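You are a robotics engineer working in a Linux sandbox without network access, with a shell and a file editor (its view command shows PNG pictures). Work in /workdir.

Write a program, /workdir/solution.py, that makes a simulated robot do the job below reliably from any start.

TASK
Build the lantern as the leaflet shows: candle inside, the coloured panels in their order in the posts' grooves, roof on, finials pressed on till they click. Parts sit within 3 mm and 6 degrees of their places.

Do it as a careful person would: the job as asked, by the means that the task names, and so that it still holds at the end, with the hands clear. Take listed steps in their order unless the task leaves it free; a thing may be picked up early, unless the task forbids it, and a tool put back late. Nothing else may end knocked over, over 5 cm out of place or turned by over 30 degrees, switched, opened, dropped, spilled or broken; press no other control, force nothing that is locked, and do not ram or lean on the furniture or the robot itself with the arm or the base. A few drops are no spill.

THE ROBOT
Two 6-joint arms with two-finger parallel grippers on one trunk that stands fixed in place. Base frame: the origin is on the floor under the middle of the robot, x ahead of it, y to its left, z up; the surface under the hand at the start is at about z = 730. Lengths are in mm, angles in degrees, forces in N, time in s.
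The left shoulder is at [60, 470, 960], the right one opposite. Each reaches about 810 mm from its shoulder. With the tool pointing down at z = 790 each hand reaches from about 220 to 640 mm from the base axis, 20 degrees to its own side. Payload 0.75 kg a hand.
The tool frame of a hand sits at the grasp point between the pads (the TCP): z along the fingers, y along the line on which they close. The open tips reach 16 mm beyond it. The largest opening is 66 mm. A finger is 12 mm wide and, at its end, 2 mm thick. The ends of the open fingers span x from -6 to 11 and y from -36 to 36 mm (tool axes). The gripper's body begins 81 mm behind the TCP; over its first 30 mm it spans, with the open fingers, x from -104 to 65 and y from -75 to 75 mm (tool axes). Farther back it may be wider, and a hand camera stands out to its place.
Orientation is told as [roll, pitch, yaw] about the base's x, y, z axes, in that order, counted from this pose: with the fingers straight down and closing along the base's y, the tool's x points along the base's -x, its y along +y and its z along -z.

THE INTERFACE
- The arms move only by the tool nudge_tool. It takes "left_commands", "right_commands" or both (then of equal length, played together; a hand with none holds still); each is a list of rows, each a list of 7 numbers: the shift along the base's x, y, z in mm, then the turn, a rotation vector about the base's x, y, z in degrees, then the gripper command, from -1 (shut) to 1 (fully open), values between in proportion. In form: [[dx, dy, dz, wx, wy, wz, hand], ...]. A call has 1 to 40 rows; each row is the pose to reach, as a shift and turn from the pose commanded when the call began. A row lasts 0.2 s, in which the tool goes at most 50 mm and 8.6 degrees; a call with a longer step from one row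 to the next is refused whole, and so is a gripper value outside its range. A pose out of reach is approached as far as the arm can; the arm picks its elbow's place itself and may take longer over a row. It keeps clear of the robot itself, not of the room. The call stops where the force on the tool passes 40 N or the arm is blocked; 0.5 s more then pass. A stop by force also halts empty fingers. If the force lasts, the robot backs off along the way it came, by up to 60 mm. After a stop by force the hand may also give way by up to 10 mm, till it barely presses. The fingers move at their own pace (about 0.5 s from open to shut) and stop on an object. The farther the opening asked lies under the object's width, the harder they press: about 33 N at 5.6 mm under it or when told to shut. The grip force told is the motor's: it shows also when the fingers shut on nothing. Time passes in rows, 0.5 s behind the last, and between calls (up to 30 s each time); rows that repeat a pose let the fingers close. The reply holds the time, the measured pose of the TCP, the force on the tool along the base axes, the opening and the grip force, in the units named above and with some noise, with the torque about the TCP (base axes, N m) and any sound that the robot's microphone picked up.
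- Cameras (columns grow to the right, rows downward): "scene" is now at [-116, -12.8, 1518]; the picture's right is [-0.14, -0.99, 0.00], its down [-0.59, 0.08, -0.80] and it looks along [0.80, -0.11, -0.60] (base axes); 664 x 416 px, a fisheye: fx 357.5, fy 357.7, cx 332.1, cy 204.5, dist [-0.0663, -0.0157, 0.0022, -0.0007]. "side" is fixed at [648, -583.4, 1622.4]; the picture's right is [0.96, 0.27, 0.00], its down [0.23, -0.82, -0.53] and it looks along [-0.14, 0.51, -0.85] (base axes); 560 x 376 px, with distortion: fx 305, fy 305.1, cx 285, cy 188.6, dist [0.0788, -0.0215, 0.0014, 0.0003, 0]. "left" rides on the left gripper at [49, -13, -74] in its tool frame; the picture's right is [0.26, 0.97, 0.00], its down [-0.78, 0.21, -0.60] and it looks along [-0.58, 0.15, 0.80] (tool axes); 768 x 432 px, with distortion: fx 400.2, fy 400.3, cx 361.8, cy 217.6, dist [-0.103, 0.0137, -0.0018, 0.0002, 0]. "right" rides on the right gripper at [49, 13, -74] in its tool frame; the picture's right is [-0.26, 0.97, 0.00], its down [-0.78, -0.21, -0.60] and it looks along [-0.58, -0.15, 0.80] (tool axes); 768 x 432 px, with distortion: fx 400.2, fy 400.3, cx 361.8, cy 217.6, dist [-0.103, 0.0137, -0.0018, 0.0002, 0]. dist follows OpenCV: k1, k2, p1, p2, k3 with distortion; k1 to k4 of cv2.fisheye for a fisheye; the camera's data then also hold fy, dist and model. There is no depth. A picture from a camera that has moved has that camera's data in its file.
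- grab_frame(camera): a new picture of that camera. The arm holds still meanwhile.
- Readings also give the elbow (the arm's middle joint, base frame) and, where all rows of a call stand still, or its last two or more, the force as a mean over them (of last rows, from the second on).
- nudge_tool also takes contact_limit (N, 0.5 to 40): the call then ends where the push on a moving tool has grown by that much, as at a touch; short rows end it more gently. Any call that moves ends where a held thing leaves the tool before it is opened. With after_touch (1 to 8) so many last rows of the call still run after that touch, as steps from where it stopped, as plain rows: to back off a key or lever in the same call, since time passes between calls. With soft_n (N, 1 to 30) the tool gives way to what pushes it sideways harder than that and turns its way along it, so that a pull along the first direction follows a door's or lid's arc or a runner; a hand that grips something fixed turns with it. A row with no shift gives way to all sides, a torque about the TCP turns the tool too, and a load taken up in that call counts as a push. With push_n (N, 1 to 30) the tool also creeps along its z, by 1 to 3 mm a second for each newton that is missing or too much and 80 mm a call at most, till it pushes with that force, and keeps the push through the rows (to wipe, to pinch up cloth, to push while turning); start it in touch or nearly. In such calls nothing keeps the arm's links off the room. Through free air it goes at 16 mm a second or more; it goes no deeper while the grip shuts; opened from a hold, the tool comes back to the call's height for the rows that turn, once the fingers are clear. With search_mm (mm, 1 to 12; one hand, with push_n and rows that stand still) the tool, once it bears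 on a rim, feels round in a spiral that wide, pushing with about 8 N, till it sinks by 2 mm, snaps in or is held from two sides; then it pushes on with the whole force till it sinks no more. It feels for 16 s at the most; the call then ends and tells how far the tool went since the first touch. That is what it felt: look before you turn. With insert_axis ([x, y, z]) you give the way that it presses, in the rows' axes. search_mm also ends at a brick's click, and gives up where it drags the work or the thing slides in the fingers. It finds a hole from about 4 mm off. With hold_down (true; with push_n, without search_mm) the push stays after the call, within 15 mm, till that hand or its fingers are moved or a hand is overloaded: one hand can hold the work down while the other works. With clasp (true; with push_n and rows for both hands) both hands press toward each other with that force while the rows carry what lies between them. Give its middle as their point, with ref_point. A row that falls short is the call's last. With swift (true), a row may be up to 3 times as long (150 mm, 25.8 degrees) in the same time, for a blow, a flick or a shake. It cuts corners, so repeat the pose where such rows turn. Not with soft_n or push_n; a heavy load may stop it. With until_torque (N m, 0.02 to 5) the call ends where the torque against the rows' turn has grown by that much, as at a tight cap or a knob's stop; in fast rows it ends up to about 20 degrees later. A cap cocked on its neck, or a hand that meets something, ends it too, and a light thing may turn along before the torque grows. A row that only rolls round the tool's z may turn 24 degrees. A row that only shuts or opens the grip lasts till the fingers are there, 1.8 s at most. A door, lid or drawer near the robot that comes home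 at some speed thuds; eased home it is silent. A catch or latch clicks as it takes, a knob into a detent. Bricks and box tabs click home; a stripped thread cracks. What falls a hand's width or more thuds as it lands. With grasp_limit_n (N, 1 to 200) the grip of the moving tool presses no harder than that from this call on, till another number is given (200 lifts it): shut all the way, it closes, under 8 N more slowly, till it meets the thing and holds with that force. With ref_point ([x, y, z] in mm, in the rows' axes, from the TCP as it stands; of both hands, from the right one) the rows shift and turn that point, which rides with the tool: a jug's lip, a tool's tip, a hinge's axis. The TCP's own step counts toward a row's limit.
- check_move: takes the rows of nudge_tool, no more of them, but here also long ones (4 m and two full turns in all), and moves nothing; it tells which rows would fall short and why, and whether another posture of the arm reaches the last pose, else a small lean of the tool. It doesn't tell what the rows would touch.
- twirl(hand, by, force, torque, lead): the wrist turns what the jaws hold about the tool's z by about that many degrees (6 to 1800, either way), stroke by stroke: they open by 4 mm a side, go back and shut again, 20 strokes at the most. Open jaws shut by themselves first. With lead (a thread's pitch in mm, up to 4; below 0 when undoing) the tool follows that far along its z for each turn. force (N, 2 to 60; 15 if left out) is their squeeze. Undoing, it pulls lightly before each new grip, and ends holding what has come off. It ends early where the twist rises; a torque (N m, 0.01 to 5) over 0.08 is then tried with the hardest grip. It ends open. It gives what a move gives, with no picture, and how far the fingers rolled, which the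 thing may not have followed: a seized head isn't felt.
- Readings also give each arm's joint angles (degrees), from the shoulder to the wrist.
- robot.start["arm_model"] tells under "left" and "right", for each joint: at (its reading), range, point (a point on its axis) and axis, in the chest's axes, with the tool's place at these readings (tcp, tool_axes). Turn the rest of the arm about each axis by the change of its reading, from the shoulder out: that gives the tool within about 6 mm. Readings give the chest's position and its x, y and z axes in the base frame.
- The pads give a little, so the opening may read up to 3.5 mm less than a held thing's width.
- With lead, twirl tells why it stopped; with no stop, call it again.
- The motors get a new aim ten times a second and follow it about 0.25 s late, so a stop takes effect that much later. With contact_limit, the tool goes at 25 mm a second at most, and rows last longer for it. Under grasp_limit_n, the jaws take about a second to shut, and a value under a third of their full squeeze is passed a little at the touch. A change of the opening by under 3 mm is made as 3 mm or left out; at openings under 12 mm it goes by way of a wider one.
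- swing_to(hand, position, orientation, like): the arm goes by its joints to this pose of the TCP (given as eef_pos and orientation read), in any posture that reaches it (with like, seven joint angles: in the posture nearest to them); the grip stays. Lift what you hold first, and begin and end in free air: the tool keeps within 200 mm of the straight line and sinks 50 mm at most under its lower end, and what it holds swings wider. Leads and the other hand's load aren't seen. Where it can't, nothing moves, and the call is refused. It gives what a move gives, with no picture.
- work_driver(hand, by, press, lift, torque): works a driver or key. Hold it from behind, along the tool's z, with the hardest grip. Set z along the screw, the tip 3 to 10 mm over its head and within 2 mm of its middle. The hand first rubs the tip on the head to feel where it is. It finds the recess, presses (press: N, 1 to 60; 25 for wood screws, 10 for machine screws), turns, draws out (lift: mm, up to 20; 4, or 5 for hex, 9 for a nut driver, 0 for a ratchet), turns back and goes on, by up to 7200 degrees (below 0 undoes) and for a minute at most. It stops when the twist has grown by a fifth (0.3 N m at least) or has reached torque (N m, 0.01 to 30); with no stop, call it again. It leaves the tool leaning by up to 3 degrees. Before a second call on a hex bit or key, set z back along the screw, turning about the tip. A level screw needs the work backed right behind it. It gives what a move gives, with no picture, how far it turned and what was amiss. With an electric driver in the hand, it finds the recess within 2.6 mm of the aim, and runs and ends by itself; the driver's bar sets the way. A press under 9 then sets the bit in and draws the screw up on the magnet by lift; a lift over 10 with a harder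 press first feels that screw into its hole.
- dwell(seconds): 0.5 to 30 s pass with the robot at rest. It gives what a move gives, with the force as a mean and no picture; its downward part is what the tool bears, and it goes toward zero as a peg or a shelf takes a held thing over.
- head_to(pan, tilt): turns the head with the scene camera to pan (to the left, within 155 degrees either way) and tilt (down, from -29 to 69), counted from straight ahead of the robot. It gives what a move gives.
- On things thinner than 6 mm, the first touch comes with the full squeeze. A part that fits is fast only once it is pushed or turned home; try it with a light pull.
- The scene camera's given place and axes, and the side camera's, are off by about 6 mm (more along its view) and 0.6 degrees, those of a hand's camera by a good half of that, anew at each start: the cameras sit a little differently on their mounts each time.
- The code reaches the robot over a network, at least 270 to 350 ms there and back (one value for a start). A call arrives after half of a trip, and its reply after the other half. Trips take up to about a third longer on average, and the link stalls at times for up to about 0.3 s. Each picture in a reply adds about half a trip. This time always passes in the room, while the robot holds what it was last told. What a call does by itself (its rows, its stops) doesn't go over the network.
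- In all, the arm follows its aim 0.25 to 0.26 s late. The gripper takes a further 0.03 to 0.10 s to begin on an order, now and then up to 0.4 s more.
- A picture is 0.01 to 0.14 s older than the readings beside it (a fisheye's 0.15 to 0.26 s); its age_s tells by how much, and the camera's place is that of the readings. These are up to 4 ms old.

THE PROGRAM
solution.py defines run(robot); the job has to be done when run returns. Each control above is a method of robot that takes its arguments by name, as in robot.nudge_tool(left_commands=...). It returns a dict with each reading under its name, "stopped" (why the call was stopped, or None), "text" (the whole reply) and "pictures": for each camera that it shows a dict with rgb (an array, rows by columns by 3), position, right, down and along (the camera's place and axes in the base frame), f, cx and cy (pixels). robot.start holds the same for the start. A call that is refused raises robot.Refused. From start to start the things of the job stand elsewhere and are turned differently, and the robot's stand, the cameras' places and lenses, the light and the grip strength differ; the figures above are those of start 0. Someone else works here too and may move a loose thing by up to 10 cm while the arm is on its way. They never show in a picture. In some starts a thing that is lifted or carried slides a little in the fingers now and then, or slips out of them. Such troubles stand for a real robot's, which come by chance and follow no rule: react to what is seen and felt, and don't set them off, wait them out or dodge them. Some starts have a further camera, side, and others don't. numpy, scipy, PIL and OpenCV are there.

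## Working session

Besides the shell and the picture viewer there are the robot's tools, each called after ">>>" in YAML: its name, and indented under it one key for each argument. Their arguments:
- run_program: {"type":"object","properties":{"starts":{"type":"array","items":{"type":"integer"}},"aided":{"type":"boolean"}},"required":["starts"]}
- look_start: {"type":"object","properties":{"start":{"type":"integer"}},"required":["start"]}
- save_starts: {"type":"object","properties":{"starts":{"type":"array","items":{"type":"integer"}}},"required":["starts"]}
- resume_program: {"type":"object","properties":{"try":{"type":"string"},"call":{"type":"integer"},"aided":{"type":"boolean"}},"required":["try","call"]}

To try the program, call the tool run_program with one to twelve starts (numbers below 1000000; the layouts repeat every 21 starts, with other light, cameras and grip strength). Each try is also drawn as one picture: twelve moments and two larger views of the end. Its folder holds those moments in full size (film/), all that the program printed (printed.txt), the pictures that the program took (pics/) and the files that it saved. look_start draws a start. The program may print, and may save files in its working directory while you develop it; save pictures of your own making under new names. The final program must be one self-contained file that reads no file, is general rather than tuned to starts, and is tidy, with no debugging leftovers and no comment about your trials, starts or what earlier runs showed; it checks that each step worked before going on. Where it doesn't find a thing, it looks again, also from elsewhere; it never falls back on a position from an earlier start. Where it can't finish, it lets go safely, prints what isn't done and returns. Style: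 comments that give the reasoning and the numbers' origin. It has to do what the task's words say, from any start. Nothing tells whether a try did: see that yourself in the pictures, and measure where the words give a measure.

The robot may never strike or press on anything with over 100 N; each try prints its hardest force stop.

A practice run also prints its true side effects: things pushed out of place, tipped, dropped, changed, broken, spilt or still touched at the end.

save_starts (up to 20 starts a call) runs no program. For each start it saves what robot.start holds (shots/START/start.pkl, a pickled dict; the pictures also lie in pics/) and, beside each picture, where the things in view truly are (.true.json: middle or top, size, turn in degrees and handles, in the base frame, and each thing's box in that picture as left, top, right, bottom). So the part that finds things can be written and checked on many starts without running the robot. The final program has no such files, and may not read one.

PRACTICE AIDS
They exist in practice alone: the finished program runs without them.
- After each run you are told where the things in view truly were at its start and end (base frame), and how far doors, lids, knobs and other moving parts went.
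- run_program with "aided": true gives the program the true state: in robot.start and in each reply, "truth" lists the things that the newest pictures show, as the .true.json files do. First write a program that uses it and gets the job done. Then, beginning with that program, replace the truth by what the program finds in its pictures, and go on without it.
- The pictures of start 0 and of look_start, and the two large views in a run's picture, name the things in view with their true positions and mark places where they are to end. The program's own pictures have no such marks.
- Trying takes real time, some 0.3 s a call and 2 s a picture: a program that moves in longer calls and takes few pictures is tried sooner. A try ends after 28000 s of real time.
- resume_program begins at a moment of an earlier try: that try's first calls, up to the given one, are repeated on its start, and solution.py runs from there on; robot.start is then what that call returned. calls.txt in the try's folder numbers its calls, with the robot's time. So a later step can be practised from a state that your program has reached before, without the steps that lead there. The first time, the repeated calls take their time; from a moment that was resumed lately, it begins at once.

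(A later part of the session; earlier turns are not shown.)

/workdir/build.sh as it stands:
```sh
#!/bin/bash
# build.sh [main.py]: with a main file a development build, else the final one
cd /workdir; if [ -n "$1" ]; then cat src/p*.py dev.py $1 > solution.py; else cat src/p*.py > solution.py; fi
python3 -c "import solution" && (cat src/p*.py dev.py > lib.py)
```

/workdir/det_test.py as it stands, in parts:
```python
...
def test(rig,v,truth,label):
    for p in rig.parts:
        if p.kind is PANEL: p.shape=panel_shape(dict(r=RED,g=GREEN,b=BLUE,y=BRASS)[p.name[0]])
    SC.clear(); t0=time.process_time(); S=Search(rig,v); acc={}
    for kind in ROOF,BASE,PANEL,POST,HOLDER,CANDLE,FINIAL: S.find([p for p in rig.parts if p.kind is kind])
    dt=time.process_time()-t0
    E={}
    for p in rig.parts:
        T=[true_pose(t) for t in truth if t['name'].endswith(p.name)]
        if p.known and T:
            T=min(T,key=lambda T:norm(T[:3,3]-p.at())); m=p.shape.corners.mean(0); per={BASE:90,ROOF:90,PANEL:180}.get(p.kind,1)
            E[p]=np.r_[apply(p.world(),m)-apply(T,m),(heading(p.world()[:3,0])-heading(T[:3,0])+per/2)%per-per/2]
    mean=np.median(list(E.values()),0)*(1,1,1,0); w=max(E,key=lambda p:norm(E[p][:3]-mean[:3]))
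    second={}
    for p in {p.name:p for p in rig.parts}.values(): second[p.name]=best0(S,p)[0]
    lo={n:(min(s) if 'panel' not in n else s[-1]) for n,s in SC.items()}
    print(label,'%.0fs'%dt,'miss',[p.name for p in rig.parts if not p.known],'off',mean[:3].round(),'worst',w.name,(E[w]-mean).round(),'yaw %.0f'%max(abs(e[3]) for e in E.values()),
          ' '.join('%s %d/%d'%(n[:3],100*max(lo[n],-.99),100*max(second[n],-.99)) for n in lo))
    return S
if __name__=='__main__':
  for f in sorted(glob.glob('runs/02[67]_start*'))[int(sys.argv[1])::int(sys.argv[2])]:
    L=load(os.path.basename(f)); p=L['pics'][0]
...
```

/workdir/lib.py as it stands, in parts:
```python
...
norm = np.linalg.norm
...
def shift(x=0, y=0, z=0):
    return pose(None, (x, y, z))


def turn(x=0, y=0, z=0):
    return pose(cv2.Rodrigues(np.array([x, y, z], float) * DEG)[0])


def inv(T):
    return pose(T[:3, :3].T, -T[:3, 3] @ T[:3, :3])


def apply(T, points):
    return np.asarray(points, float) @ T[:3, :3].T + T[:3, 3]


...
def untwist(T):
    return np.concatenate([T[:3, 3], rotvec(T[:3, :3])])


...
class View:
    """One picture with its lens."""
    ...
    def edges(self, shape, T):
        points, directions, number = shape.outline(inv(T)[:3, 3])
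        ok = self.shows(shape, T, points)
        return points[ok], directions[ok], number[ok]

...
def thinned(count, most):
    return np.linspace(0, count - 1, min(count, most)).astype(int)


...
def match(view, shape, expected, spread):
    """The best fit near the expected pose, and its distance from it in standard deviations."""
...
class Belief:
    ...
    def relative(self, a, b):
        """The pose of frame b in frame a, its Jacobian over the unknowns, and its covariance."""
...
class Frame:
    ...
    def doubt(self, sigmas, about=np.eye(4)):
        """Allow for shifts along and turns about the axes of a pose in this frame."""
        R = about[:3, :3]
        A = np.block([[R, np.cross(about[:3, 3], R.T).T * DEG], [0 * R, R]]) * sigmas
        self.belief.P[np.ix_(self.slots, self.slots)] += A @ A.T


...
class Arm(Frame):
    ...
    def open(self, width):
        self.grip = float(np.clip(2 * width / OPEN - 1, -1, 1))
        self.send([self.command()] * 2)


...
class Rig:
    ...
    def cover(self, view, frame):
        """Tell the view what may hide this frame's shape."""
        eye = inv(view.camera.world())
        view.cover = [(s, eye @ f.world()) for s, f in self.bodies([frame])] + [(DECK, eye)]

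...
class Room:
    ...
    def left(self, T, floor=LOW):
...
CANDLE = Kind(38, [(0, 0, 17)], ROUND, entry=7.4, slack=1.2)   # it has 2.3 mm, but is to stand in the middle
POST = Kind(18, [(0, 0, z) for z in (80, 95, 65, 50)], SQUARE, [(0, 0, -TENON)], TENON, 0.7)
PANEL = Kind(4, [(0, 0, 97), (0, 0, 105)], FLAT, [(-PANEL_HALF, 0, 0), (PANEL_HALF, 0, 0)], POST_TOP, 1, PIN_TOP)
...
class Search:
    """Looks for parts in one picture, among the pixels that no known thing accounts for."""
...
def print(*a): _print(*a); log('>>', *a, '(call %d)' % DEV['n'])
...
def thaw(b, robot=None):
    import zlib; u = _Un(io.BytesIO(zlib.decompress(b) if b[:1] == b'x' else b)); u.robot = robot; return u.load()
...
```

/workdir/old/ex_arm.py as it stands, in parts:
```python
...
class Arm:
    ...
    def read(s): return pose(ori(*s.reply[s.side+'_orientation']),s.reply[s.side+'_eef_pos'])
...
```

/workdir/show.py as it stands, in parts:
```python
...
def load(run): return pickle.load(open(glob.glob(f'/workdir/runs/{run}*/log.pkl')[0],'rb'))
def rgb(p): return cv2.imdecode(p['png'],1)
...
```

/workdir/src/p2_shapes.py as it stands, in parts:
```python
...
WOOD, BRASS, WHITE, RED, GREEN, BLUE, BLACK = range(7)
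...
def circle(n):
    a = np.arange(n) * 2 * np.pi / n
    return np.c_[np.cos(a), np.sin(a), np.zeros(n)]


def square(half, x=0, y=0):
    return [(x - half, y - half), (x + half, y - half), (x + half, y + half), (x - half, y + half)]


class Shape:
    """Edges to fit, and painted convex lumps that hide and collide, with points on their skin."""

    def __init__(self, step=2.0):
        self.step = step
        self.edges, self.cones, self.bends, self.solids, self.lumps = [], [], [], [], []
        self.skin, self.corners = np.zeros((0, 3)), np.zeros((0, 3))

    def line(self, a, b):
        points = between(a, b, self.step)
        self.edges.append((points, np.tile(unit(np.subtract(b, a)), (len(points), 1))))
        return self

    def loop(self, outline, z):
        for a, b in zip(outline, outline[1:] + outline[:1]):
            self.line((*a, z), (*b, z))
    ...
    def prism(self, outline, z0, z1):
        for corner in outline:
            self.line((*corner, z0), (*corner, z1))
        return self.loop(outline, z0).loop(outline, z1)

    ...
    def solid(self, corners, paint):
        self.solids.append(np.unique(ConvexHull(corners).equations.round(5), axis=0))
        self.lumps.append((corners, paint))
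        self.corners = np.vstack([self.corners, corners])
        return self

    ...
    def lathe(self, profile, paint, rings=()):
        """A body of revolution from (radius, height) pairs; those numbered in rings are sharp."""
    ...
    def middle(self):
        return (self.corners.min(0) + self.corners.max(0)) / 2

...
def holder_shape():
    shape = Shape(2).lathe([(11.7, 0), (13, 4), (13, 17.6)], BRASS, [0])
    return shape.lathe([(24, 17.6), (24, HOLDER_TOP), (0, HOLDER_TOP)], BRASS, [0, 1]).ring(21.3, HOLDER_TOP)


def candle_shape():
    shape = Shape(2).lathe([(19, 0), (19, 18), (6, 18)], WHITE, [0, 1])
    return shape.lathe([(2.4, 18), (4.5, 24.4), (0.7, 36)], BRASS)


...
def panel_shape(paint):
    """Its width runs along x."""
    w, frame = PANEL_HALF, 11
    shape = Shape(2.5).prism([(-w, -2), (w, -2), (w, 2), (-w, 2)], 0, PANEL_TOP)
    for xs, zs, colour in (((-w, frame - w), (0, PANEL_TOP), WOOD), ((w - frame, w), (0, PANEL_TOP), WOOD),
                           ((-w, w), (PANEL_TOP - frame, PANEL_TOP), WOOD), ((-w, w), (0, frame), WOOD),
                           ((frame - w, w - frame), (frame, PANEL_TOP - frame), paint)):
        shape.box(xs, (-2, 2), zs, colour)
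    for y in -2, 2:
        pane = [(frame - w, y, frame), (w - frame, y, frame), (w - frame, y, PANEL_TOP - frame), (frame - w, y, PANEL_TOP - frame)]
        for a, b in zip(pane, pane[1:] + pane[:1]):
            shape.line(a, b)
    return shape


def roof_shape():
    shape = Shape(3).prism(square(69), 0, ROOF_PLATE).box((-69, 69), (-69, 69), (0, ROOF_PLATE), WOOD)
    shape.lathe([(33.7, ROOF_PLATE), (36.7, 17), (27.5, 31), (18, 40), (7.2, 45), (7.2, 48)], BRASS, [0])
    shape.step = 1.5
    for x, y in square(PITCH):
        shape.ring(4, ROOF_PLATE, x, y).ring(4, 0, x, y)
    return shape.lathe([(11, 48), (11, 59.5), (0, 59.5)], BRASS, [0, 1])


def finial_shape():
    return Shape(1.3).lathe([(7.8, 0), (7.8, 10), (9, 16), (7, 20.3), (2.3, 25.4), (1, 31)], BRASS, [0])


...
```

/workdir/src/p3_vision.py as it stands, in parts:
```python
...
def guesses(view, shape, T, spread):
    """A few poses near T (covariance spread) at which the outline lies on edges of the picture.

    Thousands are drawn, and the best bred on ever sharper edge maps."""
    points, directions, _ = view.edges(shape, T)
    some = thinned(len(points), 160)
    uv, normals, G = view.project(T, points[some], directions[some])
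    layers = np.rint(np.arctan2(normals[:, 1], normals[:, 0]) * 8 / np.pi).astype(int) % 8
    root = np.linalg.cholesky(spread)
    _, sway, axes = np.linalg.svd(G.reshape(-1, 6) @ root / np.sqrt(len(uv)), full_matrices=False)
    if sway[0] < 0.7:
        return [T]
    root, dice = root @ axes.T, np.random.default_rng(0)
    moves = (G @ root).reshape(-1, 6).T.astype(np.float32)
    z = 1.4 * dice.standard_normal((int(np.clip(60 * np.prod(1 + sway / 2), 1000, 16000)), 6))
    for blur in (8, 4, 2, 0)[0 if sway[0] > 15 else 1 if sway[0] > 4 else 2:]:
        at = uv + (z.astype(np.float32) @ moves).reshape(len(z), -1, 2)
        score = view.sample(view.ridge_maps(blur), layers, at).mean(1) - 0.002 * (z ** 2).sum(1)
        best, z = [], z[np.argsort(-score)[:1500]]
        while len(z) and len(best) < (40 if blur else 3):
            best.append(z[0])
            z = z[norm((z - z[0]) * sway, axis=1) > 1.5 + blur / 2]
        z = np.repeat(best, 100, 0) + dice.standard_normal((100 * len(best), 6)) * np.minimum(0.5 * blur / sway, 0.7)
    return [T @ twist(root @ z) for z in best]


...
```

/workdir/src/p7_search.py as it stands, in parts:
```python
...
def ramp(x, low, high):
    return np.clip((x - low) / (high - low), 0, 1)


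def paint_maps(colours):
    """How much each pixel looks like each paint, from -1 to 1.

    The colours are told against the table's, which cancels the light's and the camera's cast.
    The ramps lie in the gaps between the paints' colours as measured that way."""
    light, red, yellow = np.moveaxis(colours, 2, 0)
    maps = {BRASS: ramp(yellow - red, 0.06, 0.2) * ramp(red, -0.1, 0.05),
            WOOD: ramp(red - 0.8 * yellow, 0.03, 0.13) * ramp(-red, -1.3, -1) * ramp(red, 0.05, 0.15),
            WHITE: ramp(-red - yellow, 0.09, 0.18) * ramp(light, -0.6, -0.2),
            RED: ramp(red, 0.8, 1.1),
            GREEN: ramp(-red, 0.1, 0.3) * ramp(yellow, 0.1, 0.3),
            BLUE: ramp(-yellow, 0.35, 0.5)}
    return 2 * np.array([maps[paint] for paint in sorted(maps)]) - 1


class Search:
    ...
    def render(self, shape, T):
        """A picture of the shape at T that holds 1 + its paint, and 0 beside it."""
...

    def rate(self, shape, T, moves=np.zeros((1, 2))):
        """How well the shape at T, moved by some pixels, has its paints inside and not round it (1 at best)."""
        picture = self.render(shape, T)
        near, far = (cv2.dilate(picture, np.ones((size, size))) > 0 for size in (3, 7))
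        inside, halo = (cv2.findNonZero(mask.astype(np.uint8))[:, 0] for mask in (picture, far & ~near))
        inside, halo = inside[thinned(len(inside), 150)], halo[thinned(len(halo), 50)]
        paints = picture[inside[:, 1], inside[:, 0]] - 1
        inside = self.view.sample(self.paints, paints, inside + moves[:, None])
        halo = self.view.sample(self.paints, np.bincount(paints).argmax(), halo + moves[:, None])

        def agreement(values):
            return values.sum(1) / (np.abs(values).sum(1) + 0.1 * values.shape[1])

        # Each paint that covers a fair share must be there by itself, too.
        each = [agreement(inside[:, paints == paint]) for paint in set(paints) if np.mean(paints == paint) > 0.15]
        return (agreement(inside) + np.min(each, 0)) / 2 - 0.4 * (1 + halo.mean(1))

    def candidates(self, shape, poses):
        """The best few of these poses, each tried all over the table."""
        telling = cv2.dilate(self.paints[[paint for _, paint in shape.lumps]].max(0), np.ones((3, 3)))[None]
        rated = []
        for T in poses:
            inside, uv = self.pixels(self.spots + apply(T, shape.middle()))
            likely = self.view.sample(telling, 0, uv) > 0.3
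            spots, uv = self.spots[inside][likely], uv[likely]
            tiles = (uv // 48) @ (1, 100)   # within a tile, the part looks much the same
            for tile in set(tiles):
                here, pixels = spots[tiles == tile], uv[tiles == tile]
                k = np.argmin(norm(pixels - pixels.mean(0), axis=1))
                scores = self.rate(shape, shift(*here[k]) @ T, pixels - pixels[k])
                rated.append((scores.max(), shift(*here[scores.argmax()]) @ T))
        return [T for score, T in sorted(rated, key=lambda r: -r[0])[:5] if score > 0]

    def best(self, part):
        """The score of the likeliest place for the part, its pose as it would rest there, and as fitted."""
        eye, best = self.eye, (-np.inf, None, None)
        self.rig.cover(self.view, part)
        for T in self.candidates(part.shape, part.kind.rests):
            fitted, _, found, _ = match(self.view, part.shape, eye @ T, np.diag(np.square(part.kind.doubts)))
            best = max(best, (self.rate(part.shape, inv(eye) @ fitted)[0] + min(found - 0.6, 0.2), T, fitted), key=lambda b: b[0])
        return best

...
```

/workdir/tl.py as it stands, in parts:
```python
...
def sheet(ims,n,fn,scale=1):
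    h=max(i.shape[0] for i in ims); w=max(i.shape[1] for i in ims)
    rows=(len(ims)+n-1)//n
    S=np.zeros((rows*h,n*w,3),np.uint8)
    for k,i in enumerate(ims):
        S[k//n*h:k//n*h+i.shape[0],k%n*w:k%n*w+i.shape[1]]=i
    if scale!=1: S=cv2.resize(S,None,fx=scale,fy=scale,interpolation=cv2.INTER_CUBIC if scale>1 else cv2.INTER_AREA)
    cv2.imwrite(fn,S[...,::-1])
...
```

View /workdir/v/a.png

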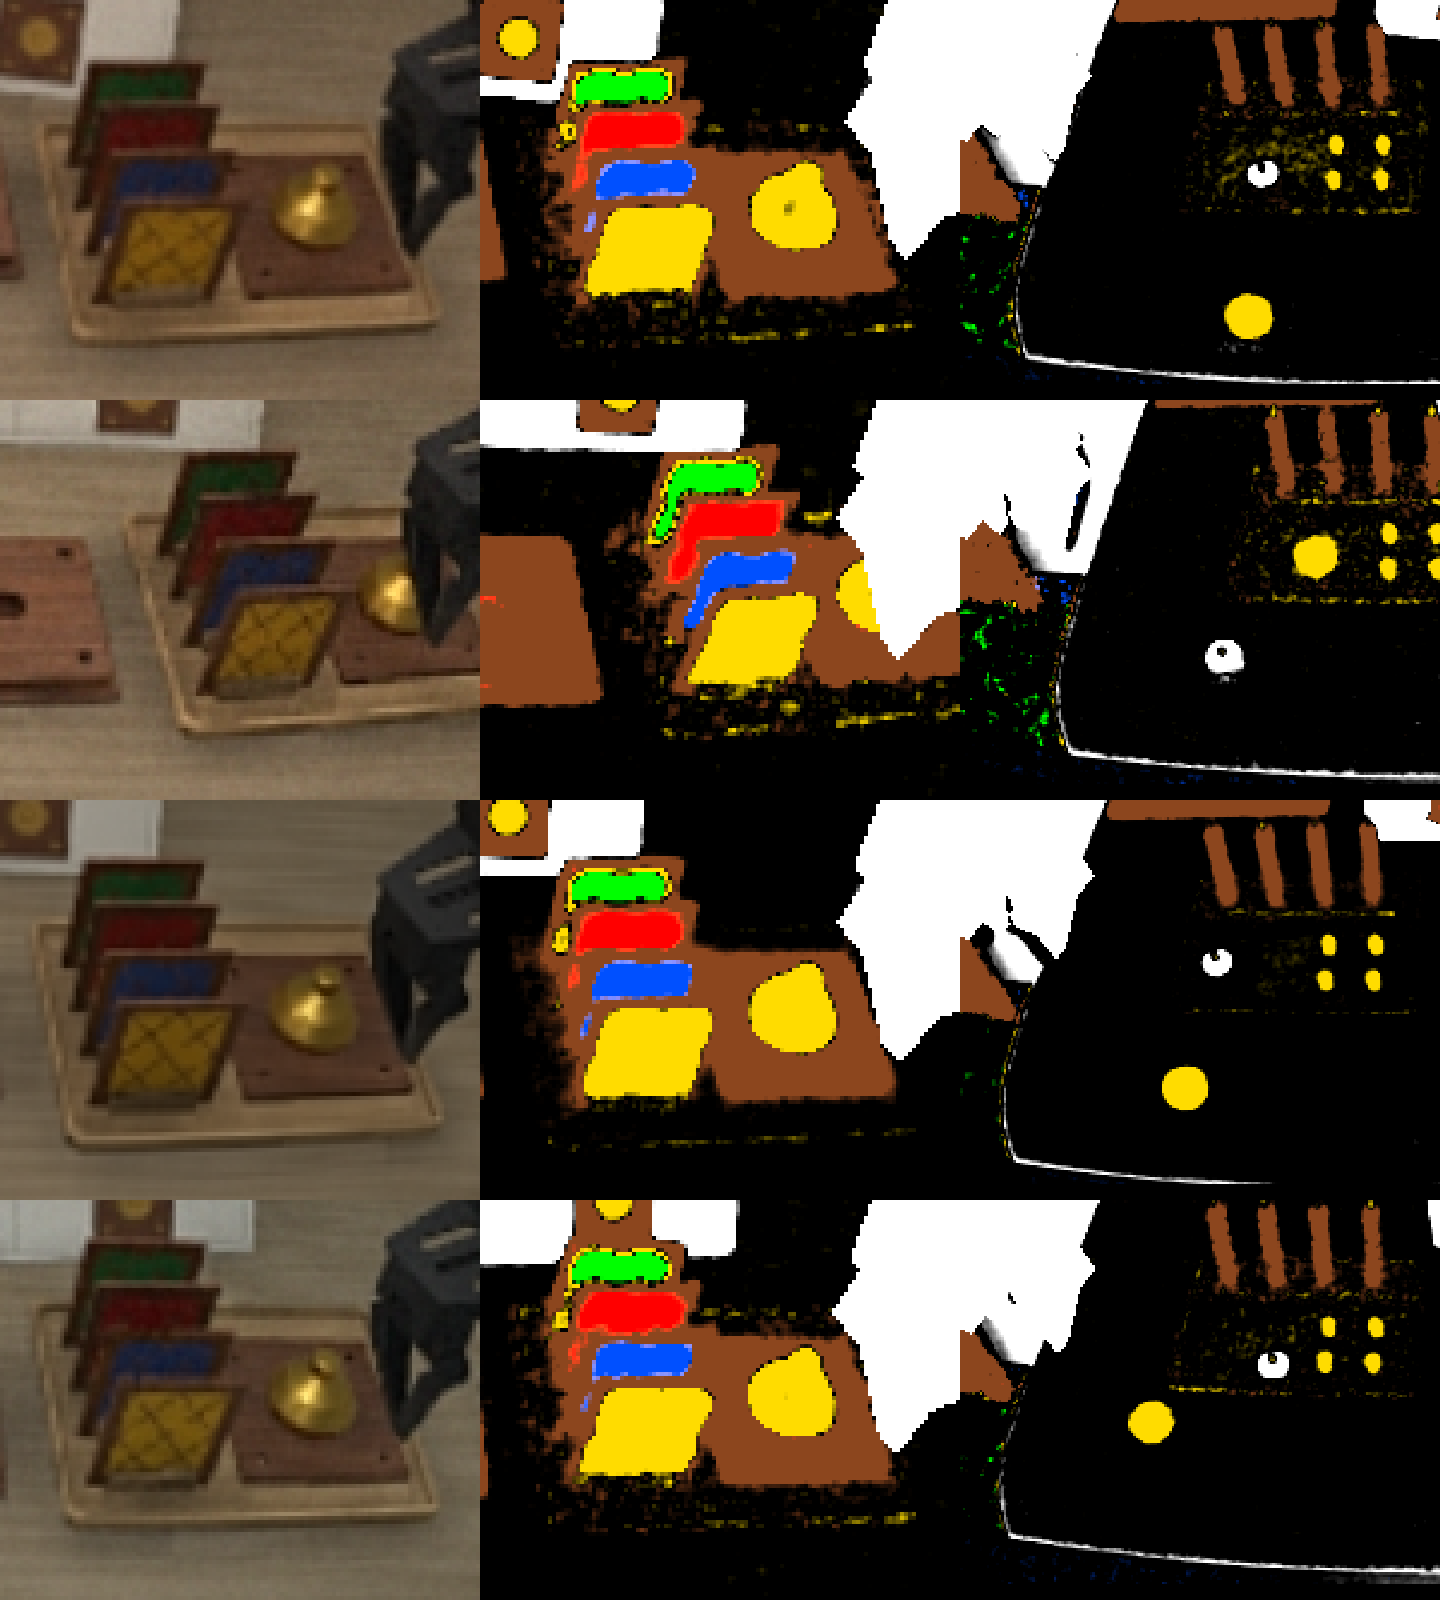

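```bash
cd /workdir && python3 - <<'E'
s=open('src/p7_search.py').read()
a=s.index('    def rate('); b=s.index('    def best(')
s=s[:a]+'''    def rate(self, shape, T, moves=np.zeros((1, 2))):
        """How well the shape at T, moved by some pixels, has its paints inside it,
        and its most telling paint not round that paint's patch (1 at best)."""
        picture = self.render(shape, T)
        patch = (picture == 1 + shape.paint).astype(np.uint8)
        if patch.sum() < 10:
            return np.full(len(moves), -1.0)
        near, far = (cv2.dilate(patch, np.ones((size, size))) for size in (3, 9))

        def sample(mask, paint=None):
            uv = cv2.findNonZero(mask)[:, 0]
            uv = uv[thinned(len(uv), 100)]
            return self.view.sample(self.paints, picture[uv[:, 1], uv[:, 0]] - 1 if paint is None else paint, uv + moves[:, None])

        def agreement(values):
            return values.sum(1) / (np.abs(values).sum(1) + 0.1 * values.shape[1])

        return (0.7 * agreement(sample(patch)) + 0.3 * agreement(sample(picture))
                - 1.5 * np.maximum(sample(far - near, shape.paint), 0).mean(1))

    def candidates(self, shape, poses):
        """The best few of these poses, each tried wherever the shape's paint is near."""
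        gaps = cv2.distanceTransform((cv2.blur(self.paints[shape.paint], (3, 3)) < 0.5).astype(np.uint8), cv2.DIST_L2, 3)
        radius, rated = np.ptp(shape.corners, axis=0).max() / 2, []
        for T in poses:
            middles = self.spots + apply(T, shape.middle())
            inside, uv = self.pixels(middles)
            scale = self.view.focal[0] / norm(apply(self.eye, middles[inside]), axis=1)
            likely = self.view.sample(gaps[None], 0, uv) < 0.7 * radius * scale
            spots, uv = self.spots[inside][likely], uv[likely]
            tiles = (uv // 48) @ (1, 100)   # within a tile, the part looks much the same
            for tile in set(tiles):
                here, pixels = spots[tiles == tile], uv[tiles == tile]
                k = np.argmin(norm(pixels - pixels.mean(0), axis=1))
                scores = self.rate(shape, shift(*here[k]) @ T, pixels - pixels[k])
                rated.append((scores.max(), shift(*here[scores.argmax()]) @ T))
        return [T for score, T in sorted(rated, key=lambda r: -r[0])[:5] if score > 0]

'''+s[b:]
open('src/p7_search.py','w').write(s)
s=open('src/p2_shapes.py').read()
s=s.replace('''    """Edges to fit, and painted convex lumps that hide and collide, with points on their skin."""

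    def __init__(self, step=2.0):
        self.step = step
''','''    """Edges to fit, and painted convex lumps that hide and collide, with points on their skin.

    step is the points' spacing; paint is the one by which the thing is best told in a picture."""

    def __init__(self, step, paint=WOOD):
        self.step, self.paint = step, paint
''')
s=s.replace('Shape(2).lathe([(11.7','Shape(2, BRASS).lathe([(11.7').replace('Shape(2).lathe([(19, 0)','Shape(2, WHITE).lathe([(19, 0)')
s=s.replace('Shape(2.5).prism([(-w','Shape(2.5, paint).prism([(-w').replace('Shape(3).prism(square(69)','Shape(3, BRASS).prism(square(69)').replace('Shape(1.3).lathe','Shape(1.3, BRASS).lathe')
open('src/p2_shapes.py','w').write(s)
E
./build.sh x5.py; (python3 det_test.py 0 2 > /tmp/a.txt 2>&1 & python3 det_test.py 1 2 > /tmp/b.txt 2>&1; wait); cat /tmp/a.txt /tmp/b.txt
```

```text
_start1 17s miss [] off [ 1. -6. -2.] worst post [11.  1. -0.  0.] yaw 5 roo 57/-99 bas 106/-99 red 83/-99 gre 78/-99 blu 78/-99 yel 71/-99 pos 65/-4 hol 106/-99 can 80/-99 fin 78/-99
_start5 16s miss [] off [ 2.  4. -2.] worst candle [-5. -1.  5. -0.] yaw 3 roo 72/-99 bas 105/-99 red 78/-99 gre 77/-99 blu 73/-99 yel 74/-99 pos 64/-64 hol 102/-99 can 101/-87 fin 69/-99
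_start7 17s miss [] off [-3. -3. -2.] worst holder [-9. -3.  6. -0.] yaw 3 roo 81/-99 bas 110/-99 red 80/-99 gre 77/-99 blu 75/-99 yel 84/-99 pos 76/-29 hol 85/-99 can 82/2 fin 80/-99
start10 16s miss [] off [-8. 11. -2.] worst candle [-5. -4.  6. -0.] yaw 6 roo 74/-99 bas 107/-99 red 84/-99 gre 74/-99 blu 90/-99 yel 87/-99 pos 65/-28 hol 91/-99 can 68/28 fin 73/-99
start12 16s miss [] off [-5. -5. -2.] worst holder [-1. -1.  6. -0.] yaw 6 roo 85/-99 bas 108/-99 red 79/-99 gre 73/-99 blu 80/-99 yel 93/-99 pos 75/21 hol 96/-99 can 74/15 fin 82/-99
start15 17s miss [] off [-4.  2. -2.] worst holder [-5. -1.  8.  0.] yaw 6 roo 75/-99 bas 104/-99 red 62/-99 gre 72/-99 blu 77/-99 yel 84/-99 pos 74/-23 hol 104/-99 can 82/-30 fin 69/-4
start17 16s miss [] off [-12.  10.  -2.] worst candle [-15. 262.   0.   0.] yaw 7 roo 81/-99 bas 108/-99 red 79/-99 gre 76/-99 blu 77/-99 yel 81/-99 pos 77/-30 hol 90/-99 can 39/27 fin 69/-99
start19 16s miss [] off [-6.  3. -2.] worst holder [-1. -2.  6. -0.] yaw 7 roo 77/-99 bas 105/-99 red 82/-99 gre 75/-99 blu 74/-99 yel 80/-99 pos 69/24 hol 75/-99 can 25/-3 fin 58/-99
_start4 15s miss [] off [ 4. 12. -2.] worst green panel [11. -2. -0.  5.] yaw 5 roo 78/-99 bas 109/-9 red 74/-99 gre 79/-99 blu 91/-99 yel 84/-99 pos 69/-8 hol 85/-99 can 24/30 fin 88/-99
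_start6 17s miss [] off [-7.  4. -2.] worst holder [-2. -2.  9.  0.] yaw 9 roo 64/-99 bas 105/-99 red 71/-99 gre 59/-99 blu 81/-99 yel 92/1 pos 67/42 hol 80/-99 can 79/9 fin 71/-99
_start8 15s miss [] off [ 6. -5. -2.] worst roof [ 2. -7. -0.  4.] yaw 5 roo 76/-99 bas 102/-37 red 67/-99 gre 70/-99 blu 61/-99 yel 76/-99 pos 65/-12 hol 98/-99 can 83/34 fin 79/-99
start11 16s miss [] off [-5.  4. -2.] worst post [-8.  0.  1. -0.] yaw 3 roo 77/-99 bas 100/-99 red 84/-99 gre 75/-99 blu 85/-99 yel 80/-99 pos 57/13 hol 102/-99 can 91/-45 fin 70/-99
start13 16s miss [] off [-6.  4. -2.] worst holder [-1. -6.  6. -0.] yaw 7 roo 77/-99 bas 99/-99 red 80/-99 gre 67/-99 blu 72/-99 yel 78/-99 pos 56/-28 hol 94/-99 can 23/-99 fin 59/-99
start16 18s miss [] off [-6.  1. -2.] worst post [10.  6.  0. -0.] yaw 4 roo 62/-99 bas 82/-99 red 76/-99 gre 66/-99 blu 81/-99 yel 89/-99 pos 69/-6 hol 83/-99 can 78/28 fin 66/-99
start18 16s miss [] off [-10. -10.  -2.] worst holder [-2. -1.  6. -0.] yaw 6 roo 67/-99 bas 103/-99 red 76/-99 gre 67/-99 blu 70/-99 yel 89/-99 pos 66/-18 hol 83/-99 can 31/-33 fin 70/-99
_start9 15s miss [] off [ 0. 13. -2.] worst post [-14.  -1.  -1.   0.] yaw 6 roo 71/-99 bas 109/-99 red 79/-99 gre 76/-99 blu 83/-99 yel 79/-99 pos 75/10 hol 94/-99 can 32/-7 fin 66/-99
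```

```bash
cd /workdir && cat > q.py <<'E'
from det_test import *
ims=[]
for r in ['027_start13','027_start17','027_start19','026_start4','027_start18','027_start9']:
    p=load(r)['pics'][0]; rig=thaw(p['state']); v=View(dict(p['meta'],rgb=rgb(p))); v.camera=rig.head
    S=Search(rig,v); c=rig.parts[3]; rig.cover(v,c)
    m=np.repeat(((S.paints[WHITE]+1)*127)[...,None],3,2).astype(np.uint8)
    print(r,[t['centre'] for t in p['truth'] if 'candle' in t['name'] and 'holder' not in t['name']])
    for k,T in enumerate(S.candidates(c.shape,CANDLE.rests)[:2]):
        F,_,found,sur=match(v,c.shape,S.eye@T,np.diag(np.square(CANDLE.doubts)))
        print('  ',T[:3,3],S.rate(c.shape,T),S.rate(c.shape,inv(S.eye)@F),round(found,2),round(sur,1))
        u,w=v.pixels(apply(F,(0,0,10))).astype(int)
        for im in rgb(p),m:
            im=cv2.resize(im[w-15:w+15,u-15:u+15],None,fx=8,fy=8,interpolation=cv2.INTER_NEAREST)
            for a,b in (v.pixels(apply(F,v.edges(c.shape,F)[0]))-(u-15,w-15)+.5)*8: cv2.circle(im,(int(a),int(b)),1,(0,255,0),-1)
            ims.append(im)
    while len(ims)%4: ims.append(ims[-1]*0)
tl.sheet(ims,8,'v/a.png')
E
python3 q.py
```

```text
027_start13 [[478.0, 206.0, 754.0]]
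   [472. 208. 734.] [0.03] [-0.02] 0.88 0.9
027_start17 [[494.0, 253.0, 754.0]]
   [492. 272. 734.] [0.15] [0.04] 0.93 2.3
027_start19 [[498.0, 193.0, 754.0]]
   [516. 500. 734.] [0.3] [-0.25] 1.0 2.9
   [504. 204. 734.] [0.09] [0.01] 0.85 2.5
026_start4 [[503.0, 262.0, 754.0]]
   [528. 284. 734.] [0.12] [0.09] 0.87 3.0
027_start18 [[467.0, 252.0, 754.0]]
   [472. 248. 734.] [0.16] [0.11] 0.92 1.7
   [468. 248. 734.] [0.12] [0.11] 0.92 1.1
027_start9 [[464.0, 181.0, 754.0]]
   [536. 524. 734.] [0.33] [-0.21] 0.0 3.5
   [484. 200. 734.] [0.18] [0.13] 0.87 1.6
```

View /workdir/v/a.png

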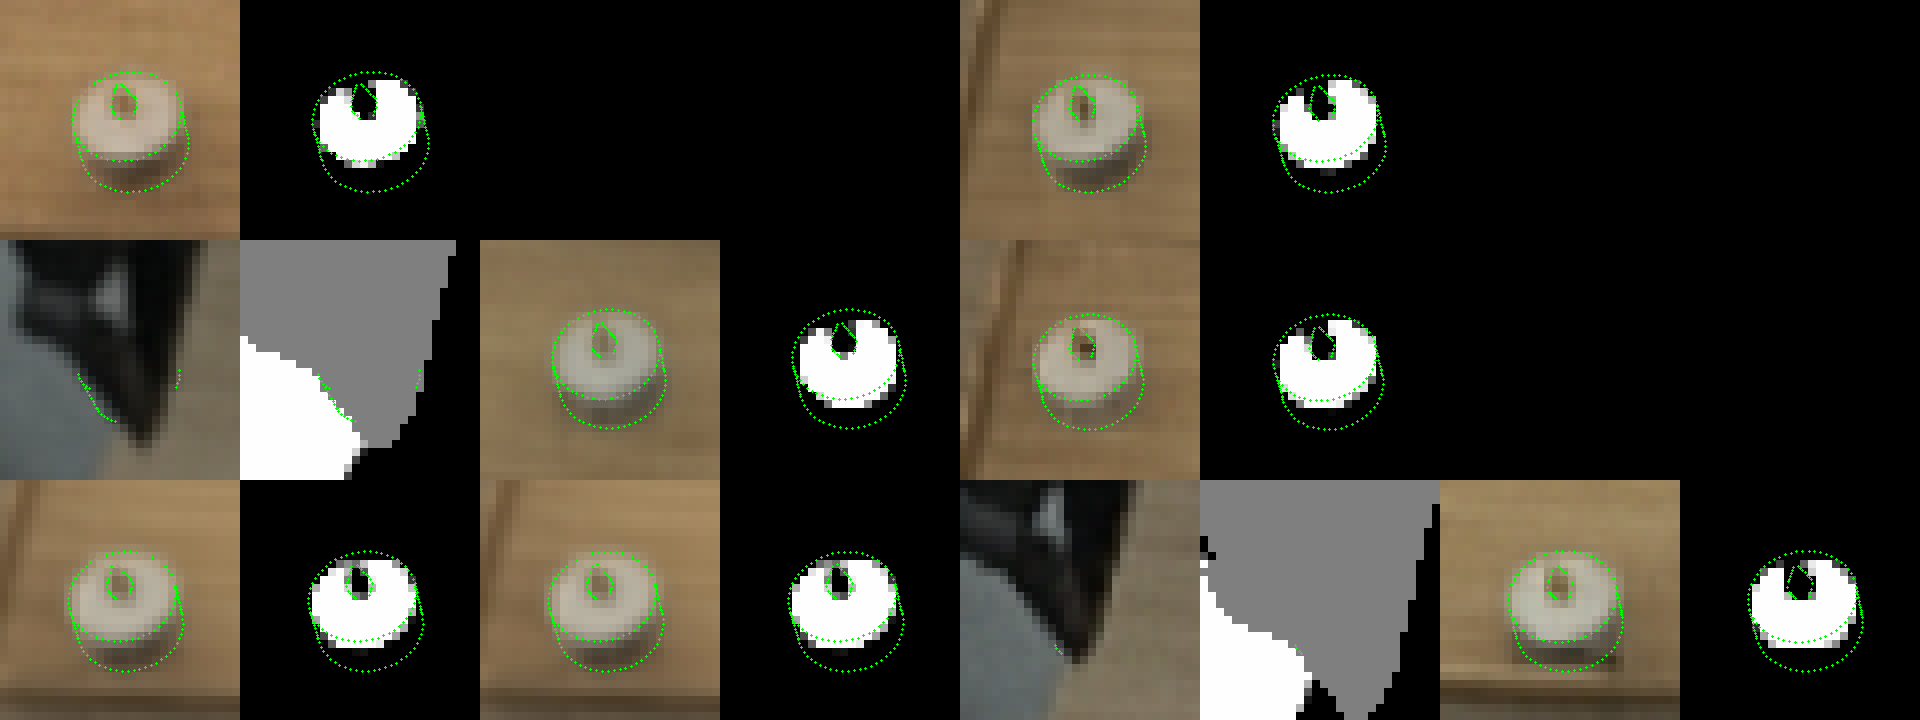

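```bash
cd /workdir && python3 - <<'E'
import re,glob
for f in glob.glob('src/*.py'):
    s=open(f).read(); open(f,'w').write(s.replace('BLACK','PLAIN'))
s=open('src/p2_shapes.py').read()
s=s.replace('''    shape = Shape(2, WHITE).lathe([(19, 0), (19, 18), (6, 18)], WHITE, [0, 1])
''','''    """Only its top shows white; its side takes on the colour of what it stands on."""
    shape = Shape(2, WHITE).lathe([(19, 0), (19, 18), (6, 18)], PLAIN, [0, 1])
    shape.solid(np.vstack([18 * circle(20) + (0, 0, z) for z in (17, 18)]), WHITE)
''')
open('src/p2_shapes.py','w').write(s)
s=open('src/p7_search.py').read()
s=s.replace('''BLUE: ramp(-yellow, 0.35, 0.5)}''','''BLUE: ramp(-yellow, 0.35, 0.5),
            PLAIN: np.full_like(light, 0.5)}''')
s=s.replace('''        return (0.7 * agreement(sample(patch)) + 0.3 * agreement(sample(picture))
                - 1.5 * np.maximum(sample(far - near, shape.paint), 0).mean(1))
''','''        halo = sample(far - near, shape.paint)
        spill = np.maximum(halo, 0).sum(1) / (np.abs(halo).sum(1) + 1)
        return 0.7 * agreement(sample(patch)) + 0.3 * agreement(sample(picture)) - 1.5 * spill
''')
open('src/p7_search.py','w').write(s)
s=open('det_test.py').read()
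s=s.replace("        if p.kind is PANEL: p.shape=panel_shape(dict(r=RED,g=GREEN,b=BLUE,y=BRASS)[p.name[0]])","        if p.kind is PANEL: p.shape=panel_shape(dict(r=RED,g=GREEN,b=BLUE,y=BRASS)[p.name[0]])\n        p.known=False")
open('det_test.py','w').write(s)
E
./build.sh x5.py; (python3 det_test.py 0 2 > /tmp/a.txt 2>&1 & python3 det_test.py 1 2 > /tmp/b.txt 2>&1; wait); cat /tmp/a.txt /tmp/b.txt | sed 's/off \[[^]]*\]//'
```

```text
_start1 18s miss []  worst post [11.  1.  0.  0.] yaw 5 roo 57/-99 bas 106/-99 red 86/-99 gre 77/-99 blu 78/-99 yel 67/-99 pos 61/-21 hol 105/-99 can 102/14 fin 75/-99
_start5 16s miss []  worst candle [-5. -1.  5. -0.] yaw 6 roo 72/-99 bas 105/-99 red 71/-99 gre 77/-99 blu 69/-99 yel 73/-99 pos 66/9 hol 105/-99 can 92/-99 fin 69/-99
_start7 17s miss []  worst holder [-9. -3.  6. -0.] yaw 3 roo 81/-99 bas 110/-99 red 75/-99 gre 76/-99 blu 77/-99 yel 82/-99 pos 77/-45 hol 90/-99 can 101/-99 fin 81/-99
start10 16s miss []  worst holder [-5. -3.  6. -0.] yaw 7 roo 74/-99 bas 107/-99 red 85/-99 gre 77/-99 blu 89/-99 yel 87/-99 pos 71/36 hol 89/-99 can 104/-6 fin 72/-99
start12 16s miss []  worst holder [-1. -1.  6. -0.] yaw 6 roo 85/-99 bas 108/-52 red 73/-99 gre 72/-99 blu 80/-99 yel 92/-99 pos 67/43 hol 97/-99 can 105/-11 fin 82/-99
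start15 17s miss []  worst holder [-4. -0.  8. -0.] yaw 11 roo 75/-99 bas 104/-99 red 54/-99 gre 75/-99 blu 73/-99 yel 82/-99 pos 72/-18 hol 104/-99 can 102/-8 fin 69/16
start17 16s miss []  worst holder [-5. -4.  6. -0.] yaw 6 roo 81/-99 bas 108/-99 red 75/-99 gre 74/-99 blu 75/-99 yel 78/-99 pos 71/-4 hol 91/-99 can 74/16 fin 69/-99
start19 16s miss []  worst holder [-2. -2.  7. -0.] yaw 5 roo 77/-99 bas 105/-99 red 79/-99 gre 75/-99 blu 67/-99 yel 78/-99 pos 69/25 hol 84/-99 can 68/-16 fin 58/-99
_start4 15s miss []  worst green panel [10. -2. -0.  5.] yaw 6 roo 78/-99 bas 109/-99 red 65/-99 gre 82/-99 blu 92/-99 yel 77/-99 pos 69/-37 hol 86/-99 can 71/8 fin 88/-99
_start6 16s miss []  worst holder [-2. -2.  9. -0.] yaw 5 roo 64/-99 bas 105/-99 red 66/-99 gre 73/-99 blu 79/-99 yel 91/1 pos 69/21 hol 77/-99 can 102/3 fin 71/-99
_start8 16s miss []  worst roof [ 2. -7. -0.  4.] yaw 5 roo 76/-99 bas 102/-43 red 62/-99 gre 73/-99 blu 61/-99 yel 75/-99 pos 66/-1 hol 94/-99 can 100/3 fin 79/-99
start11 16s miss []  worst candle [-4. -1.  5. -0.] yaw 5 roo 77/-99 bas 100/-99 red 81/-99 gre 77/-99 blu 85/-99 yel 64/-99 pos 63/-21 hol 102/-99 can 98/2 fin 70/-99
start13 16s miss []  worst post [-10.  -1.   0.   0.] yaw 7 roo 77/-99 bas 99/-99 red 72/-99 gre 66/-99 blu 76/-99 yel 75/-99 pos 58/-40 hol 92/-99 can 73/-99 fin 56/-99
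Traceback (most recent call last):
  File "/workdir/det_test.py", line 34, in <module>
    test(rig,v,p['truth'],f[-7:])
    ~~~~^^^^^^^^^^^^^^^^^^^^^^^^^
  File "/workdir/det_test.py", line 25, in test
    for p in {p.name:p for p in rig.parts}.values(): second[p.name]=best0(S,p)[0]
                                                                    ~~~~~^^^^^
  File "/workdir/lib.py", line 1364, in best
    fitted, _, found, _ = match(self.view, part.shape, eye @ T, np.diag(np.square(part.kind.doubts)))
                          ~~~~~^^^^^^^^^^^^^^^^^^^^^^^^^^^^^^^^^^^^^^^^^^^^^^^^^^^^^^^^^^^^^^^^^^^^^^
  File "/workdir/lib.py", line 1646, in match2
    t = time.process_time(); r = match0(view, shape, expected, spread, *a, **k)
                                 ~~~~~~^^^^^^^^^^^^^^^^^^^^^^^^^^^^^^^^^^^^^^^^
  File "/workdir/lib.py", line 546, in match
    for guess in guesses(view, shape, expected, spread):
                 ~~~~~~~^^^^^^^^^^^^^^^^^^^^^^^^^^^^^^^
  File "/workdir/lib.py", line 493, in guesses
    if sway[0] < 0.7:
       ~~~~^^^
IndexError: index 0 is out of bounds for axis 0 with size 0
```

```bash
cd /workdir && python3 - <<'E'
s=open('src/p3_vision.py').read()
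s=s.replace('''    points, directions, _ = view.edges(shape, T)
    some =''','''    points, directions, _ = view.edges(shape, T)
    if len(points) < 10:
        return [T]
    some =''')
open('src/p3_vision.py','w').write(s)
E
./build.sh x5.py; cat > q.py <<'E'
from det_test import *
import sys
ims=[]
for f in sorted(glob.glob('runs/02[67]_start*'))[int(sys.argv[1])::4]:
    L=load(os.path.basename(f)); m=[m for m in L['marks'] if m['text']=='take post'][0]
    i=[i for i,p in enumerate(L['pics']) if p['n']>m['n']][0]
    for p in L['pics'][1],L['pics'][i]:
        rig=thaw(p['state']); v=View(dict(p['meta'],rgb=rgb(p))); v.camera=rig.left.camera if p['cam'][0]=='left' else rig.right.camera
        out=[]; t0=time.process_time()
        for post in [q for q in rig.parts if q.kind is POST]:
            post.doubt((3,3,2,.3,.3,10)); rig.cover(v,post)
            E,J,S=rig.belief.relative(v.camera,post); sc=[]
            if len(v.edges(post.shape,E)[0])<50: continue
            for k in range(12):
                R=turn(z=30*k); A=block_diag(R[:3,:3].T,R[:3,:3].T)
                T,_,found,sur=match(v,post.shape,E@R,A@S@A.T)
                sc.append((len(v.edges(post.shape,T)[0])*(2*found-1),found,untwist(inv(E)@T)[5]))
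            sc.sort(reverse=True); o=[s for s in sc if abs((s[2]-sc[0][2]+180)%360-180)>30][0]
            out.append('%d@%d(%.2f) vs %d@%d(%.2f)'%(sc[0][0],sc[0][2],sc[0][1],o[0],o[2],o[1]))
        print(f[-7:],p['i'],'%.0fs'%(time.process_time()-t0),' | '.join(out))
        ims.append((255*(rgb(p)[::-1,::-1]/255)**.7).astype(np.uint8))
tl.sheet(ims[:4],2,'v/a%s.png'%sys.argv[1])
E
(python3 q.py 0 > /tmp/a.txt 2>&1 & python3 q.py 1 > /tmp/b.txt 2>&1; wait); cat /tmp/a.txt /tmp/b.txt
```

```text
_start1 1 21s 182@90(0.87) vs 162@0(0.84) | 269@0(0.87) vs 181@-89(0.83) | 187@-91(0.85) vs 173@0(0.74) | 154@0(0.78) vs 69@92(0.65)
_start1 33 12s 162@0(0.73) vs 134@90(0.75) | 134@-3(0.73) vs 116@-93(0.80) | 181@-133(0.91) vs 133@-37(0.89) | 132@-49(0.83) vs 97@40(0.76)
_start7 1 14s 145@-2(0.85) vs 138@-87(0.69) | 291@-1(0.90) vs 204@87(0.70) | 183@0(0.84) vs 126@86(0.84)
_start7 30 13s 223@0(0.82) vs 206@90(0.89) | 178@0(0.78) vs 162@-90(0.85) | 155@-133(0.88) vs 120@-36(0.86) | 110@-48(0.84) vs 99@41(0.76)
start12 1 14s 258@88(0.91) vs 192@-3(0.91) | 311@-1(0.93) vs 257@-95(0.86) | 225@87(0.94) vs 223@177(0.94)
start12 30 13s 206@0(0.79) vs 204@89(0.89) | 174@-10(0.78) vs 140@-91(0.83) | 139@-131(0.88) vs 99@-35(0.83) | 110@-48(0.79) vs 88@42(0.73)
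start17 1 15s 129@-1(0.96) vs 128@89(0.96) | 302@-2(0.92) vs 299@-95(0.91) | 176@-6(0.91) vs 119@88(0.91)
start17 30 13s 196@89(0.87) vs 194@0(0.78) | 170@0(0.76) vs 147@-90(0.82) | 117@-131(0.86) vs 81@-34(0.82) | 95@-47(0.78) vs 84@0(0.82)
_start4 1 15s 294@1(0.91) vs 222@91(0.73) | 295@1(0.91) vs 214@91(0.71) | 280@92(0.91) vs 185@2(0.85)
_start4 30 13s 209@0(0.80) vs 195@90(0.87) | 186@0(0.78) vs 169@-90(0.84) | 134@-129(0.87) vs 103@-32(0.86) | 93@44(0.73) vs 85@0(0.80)
_start8 1 16s 163@17(0.96) vs 150@-72(0.90) | 238@-1(0.88) vs 177@-91(0.87) | 289@0(0.90) vs 207@89(0.70) | 215@88(0.87) vs 190@0(0.85)
_start8 30 13s 237@0(0.84) vs 205@90(0.89) | 150@0(0.76) vs 134@-90(0.84) | 161@-131(0.90) vs 126@-34(0.87) | 119@-47(0.79) vs 89@0(0.83)
start13 1 15s 190@0(0.90) vs 148@-90(0.85) | 302@0(0.92) vs 221@88(0.72) | 188@0(0.85) vs 150@-95(0.64)
start13 33 14s 249@0(0.86) vs 203@90(0.89) | 183@0(0.79) vs 165@-91(0.87) | 167@-131(0.89) vs 136@0(0.83) | 108@-47(0.77) vs 93@42(0.74)
start18 1 18s 84@90(0.75) vs 83@-161(0.65) | 181@7(0.75) vs 164@-165(0.71) | 302@-4(0.92) vs 233@84(0.73) | 227@-9(0.93) vs 141@80(0.89)
start18 30 14s 253@0(0.86) vs 203@89(0.89) | 157@-1(0.77) vs 128@-91(0.83) | 198@-130(0.89) vs 156@-34(0.89) | 168@-47(0.85) vs 125@43(0.77)
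```

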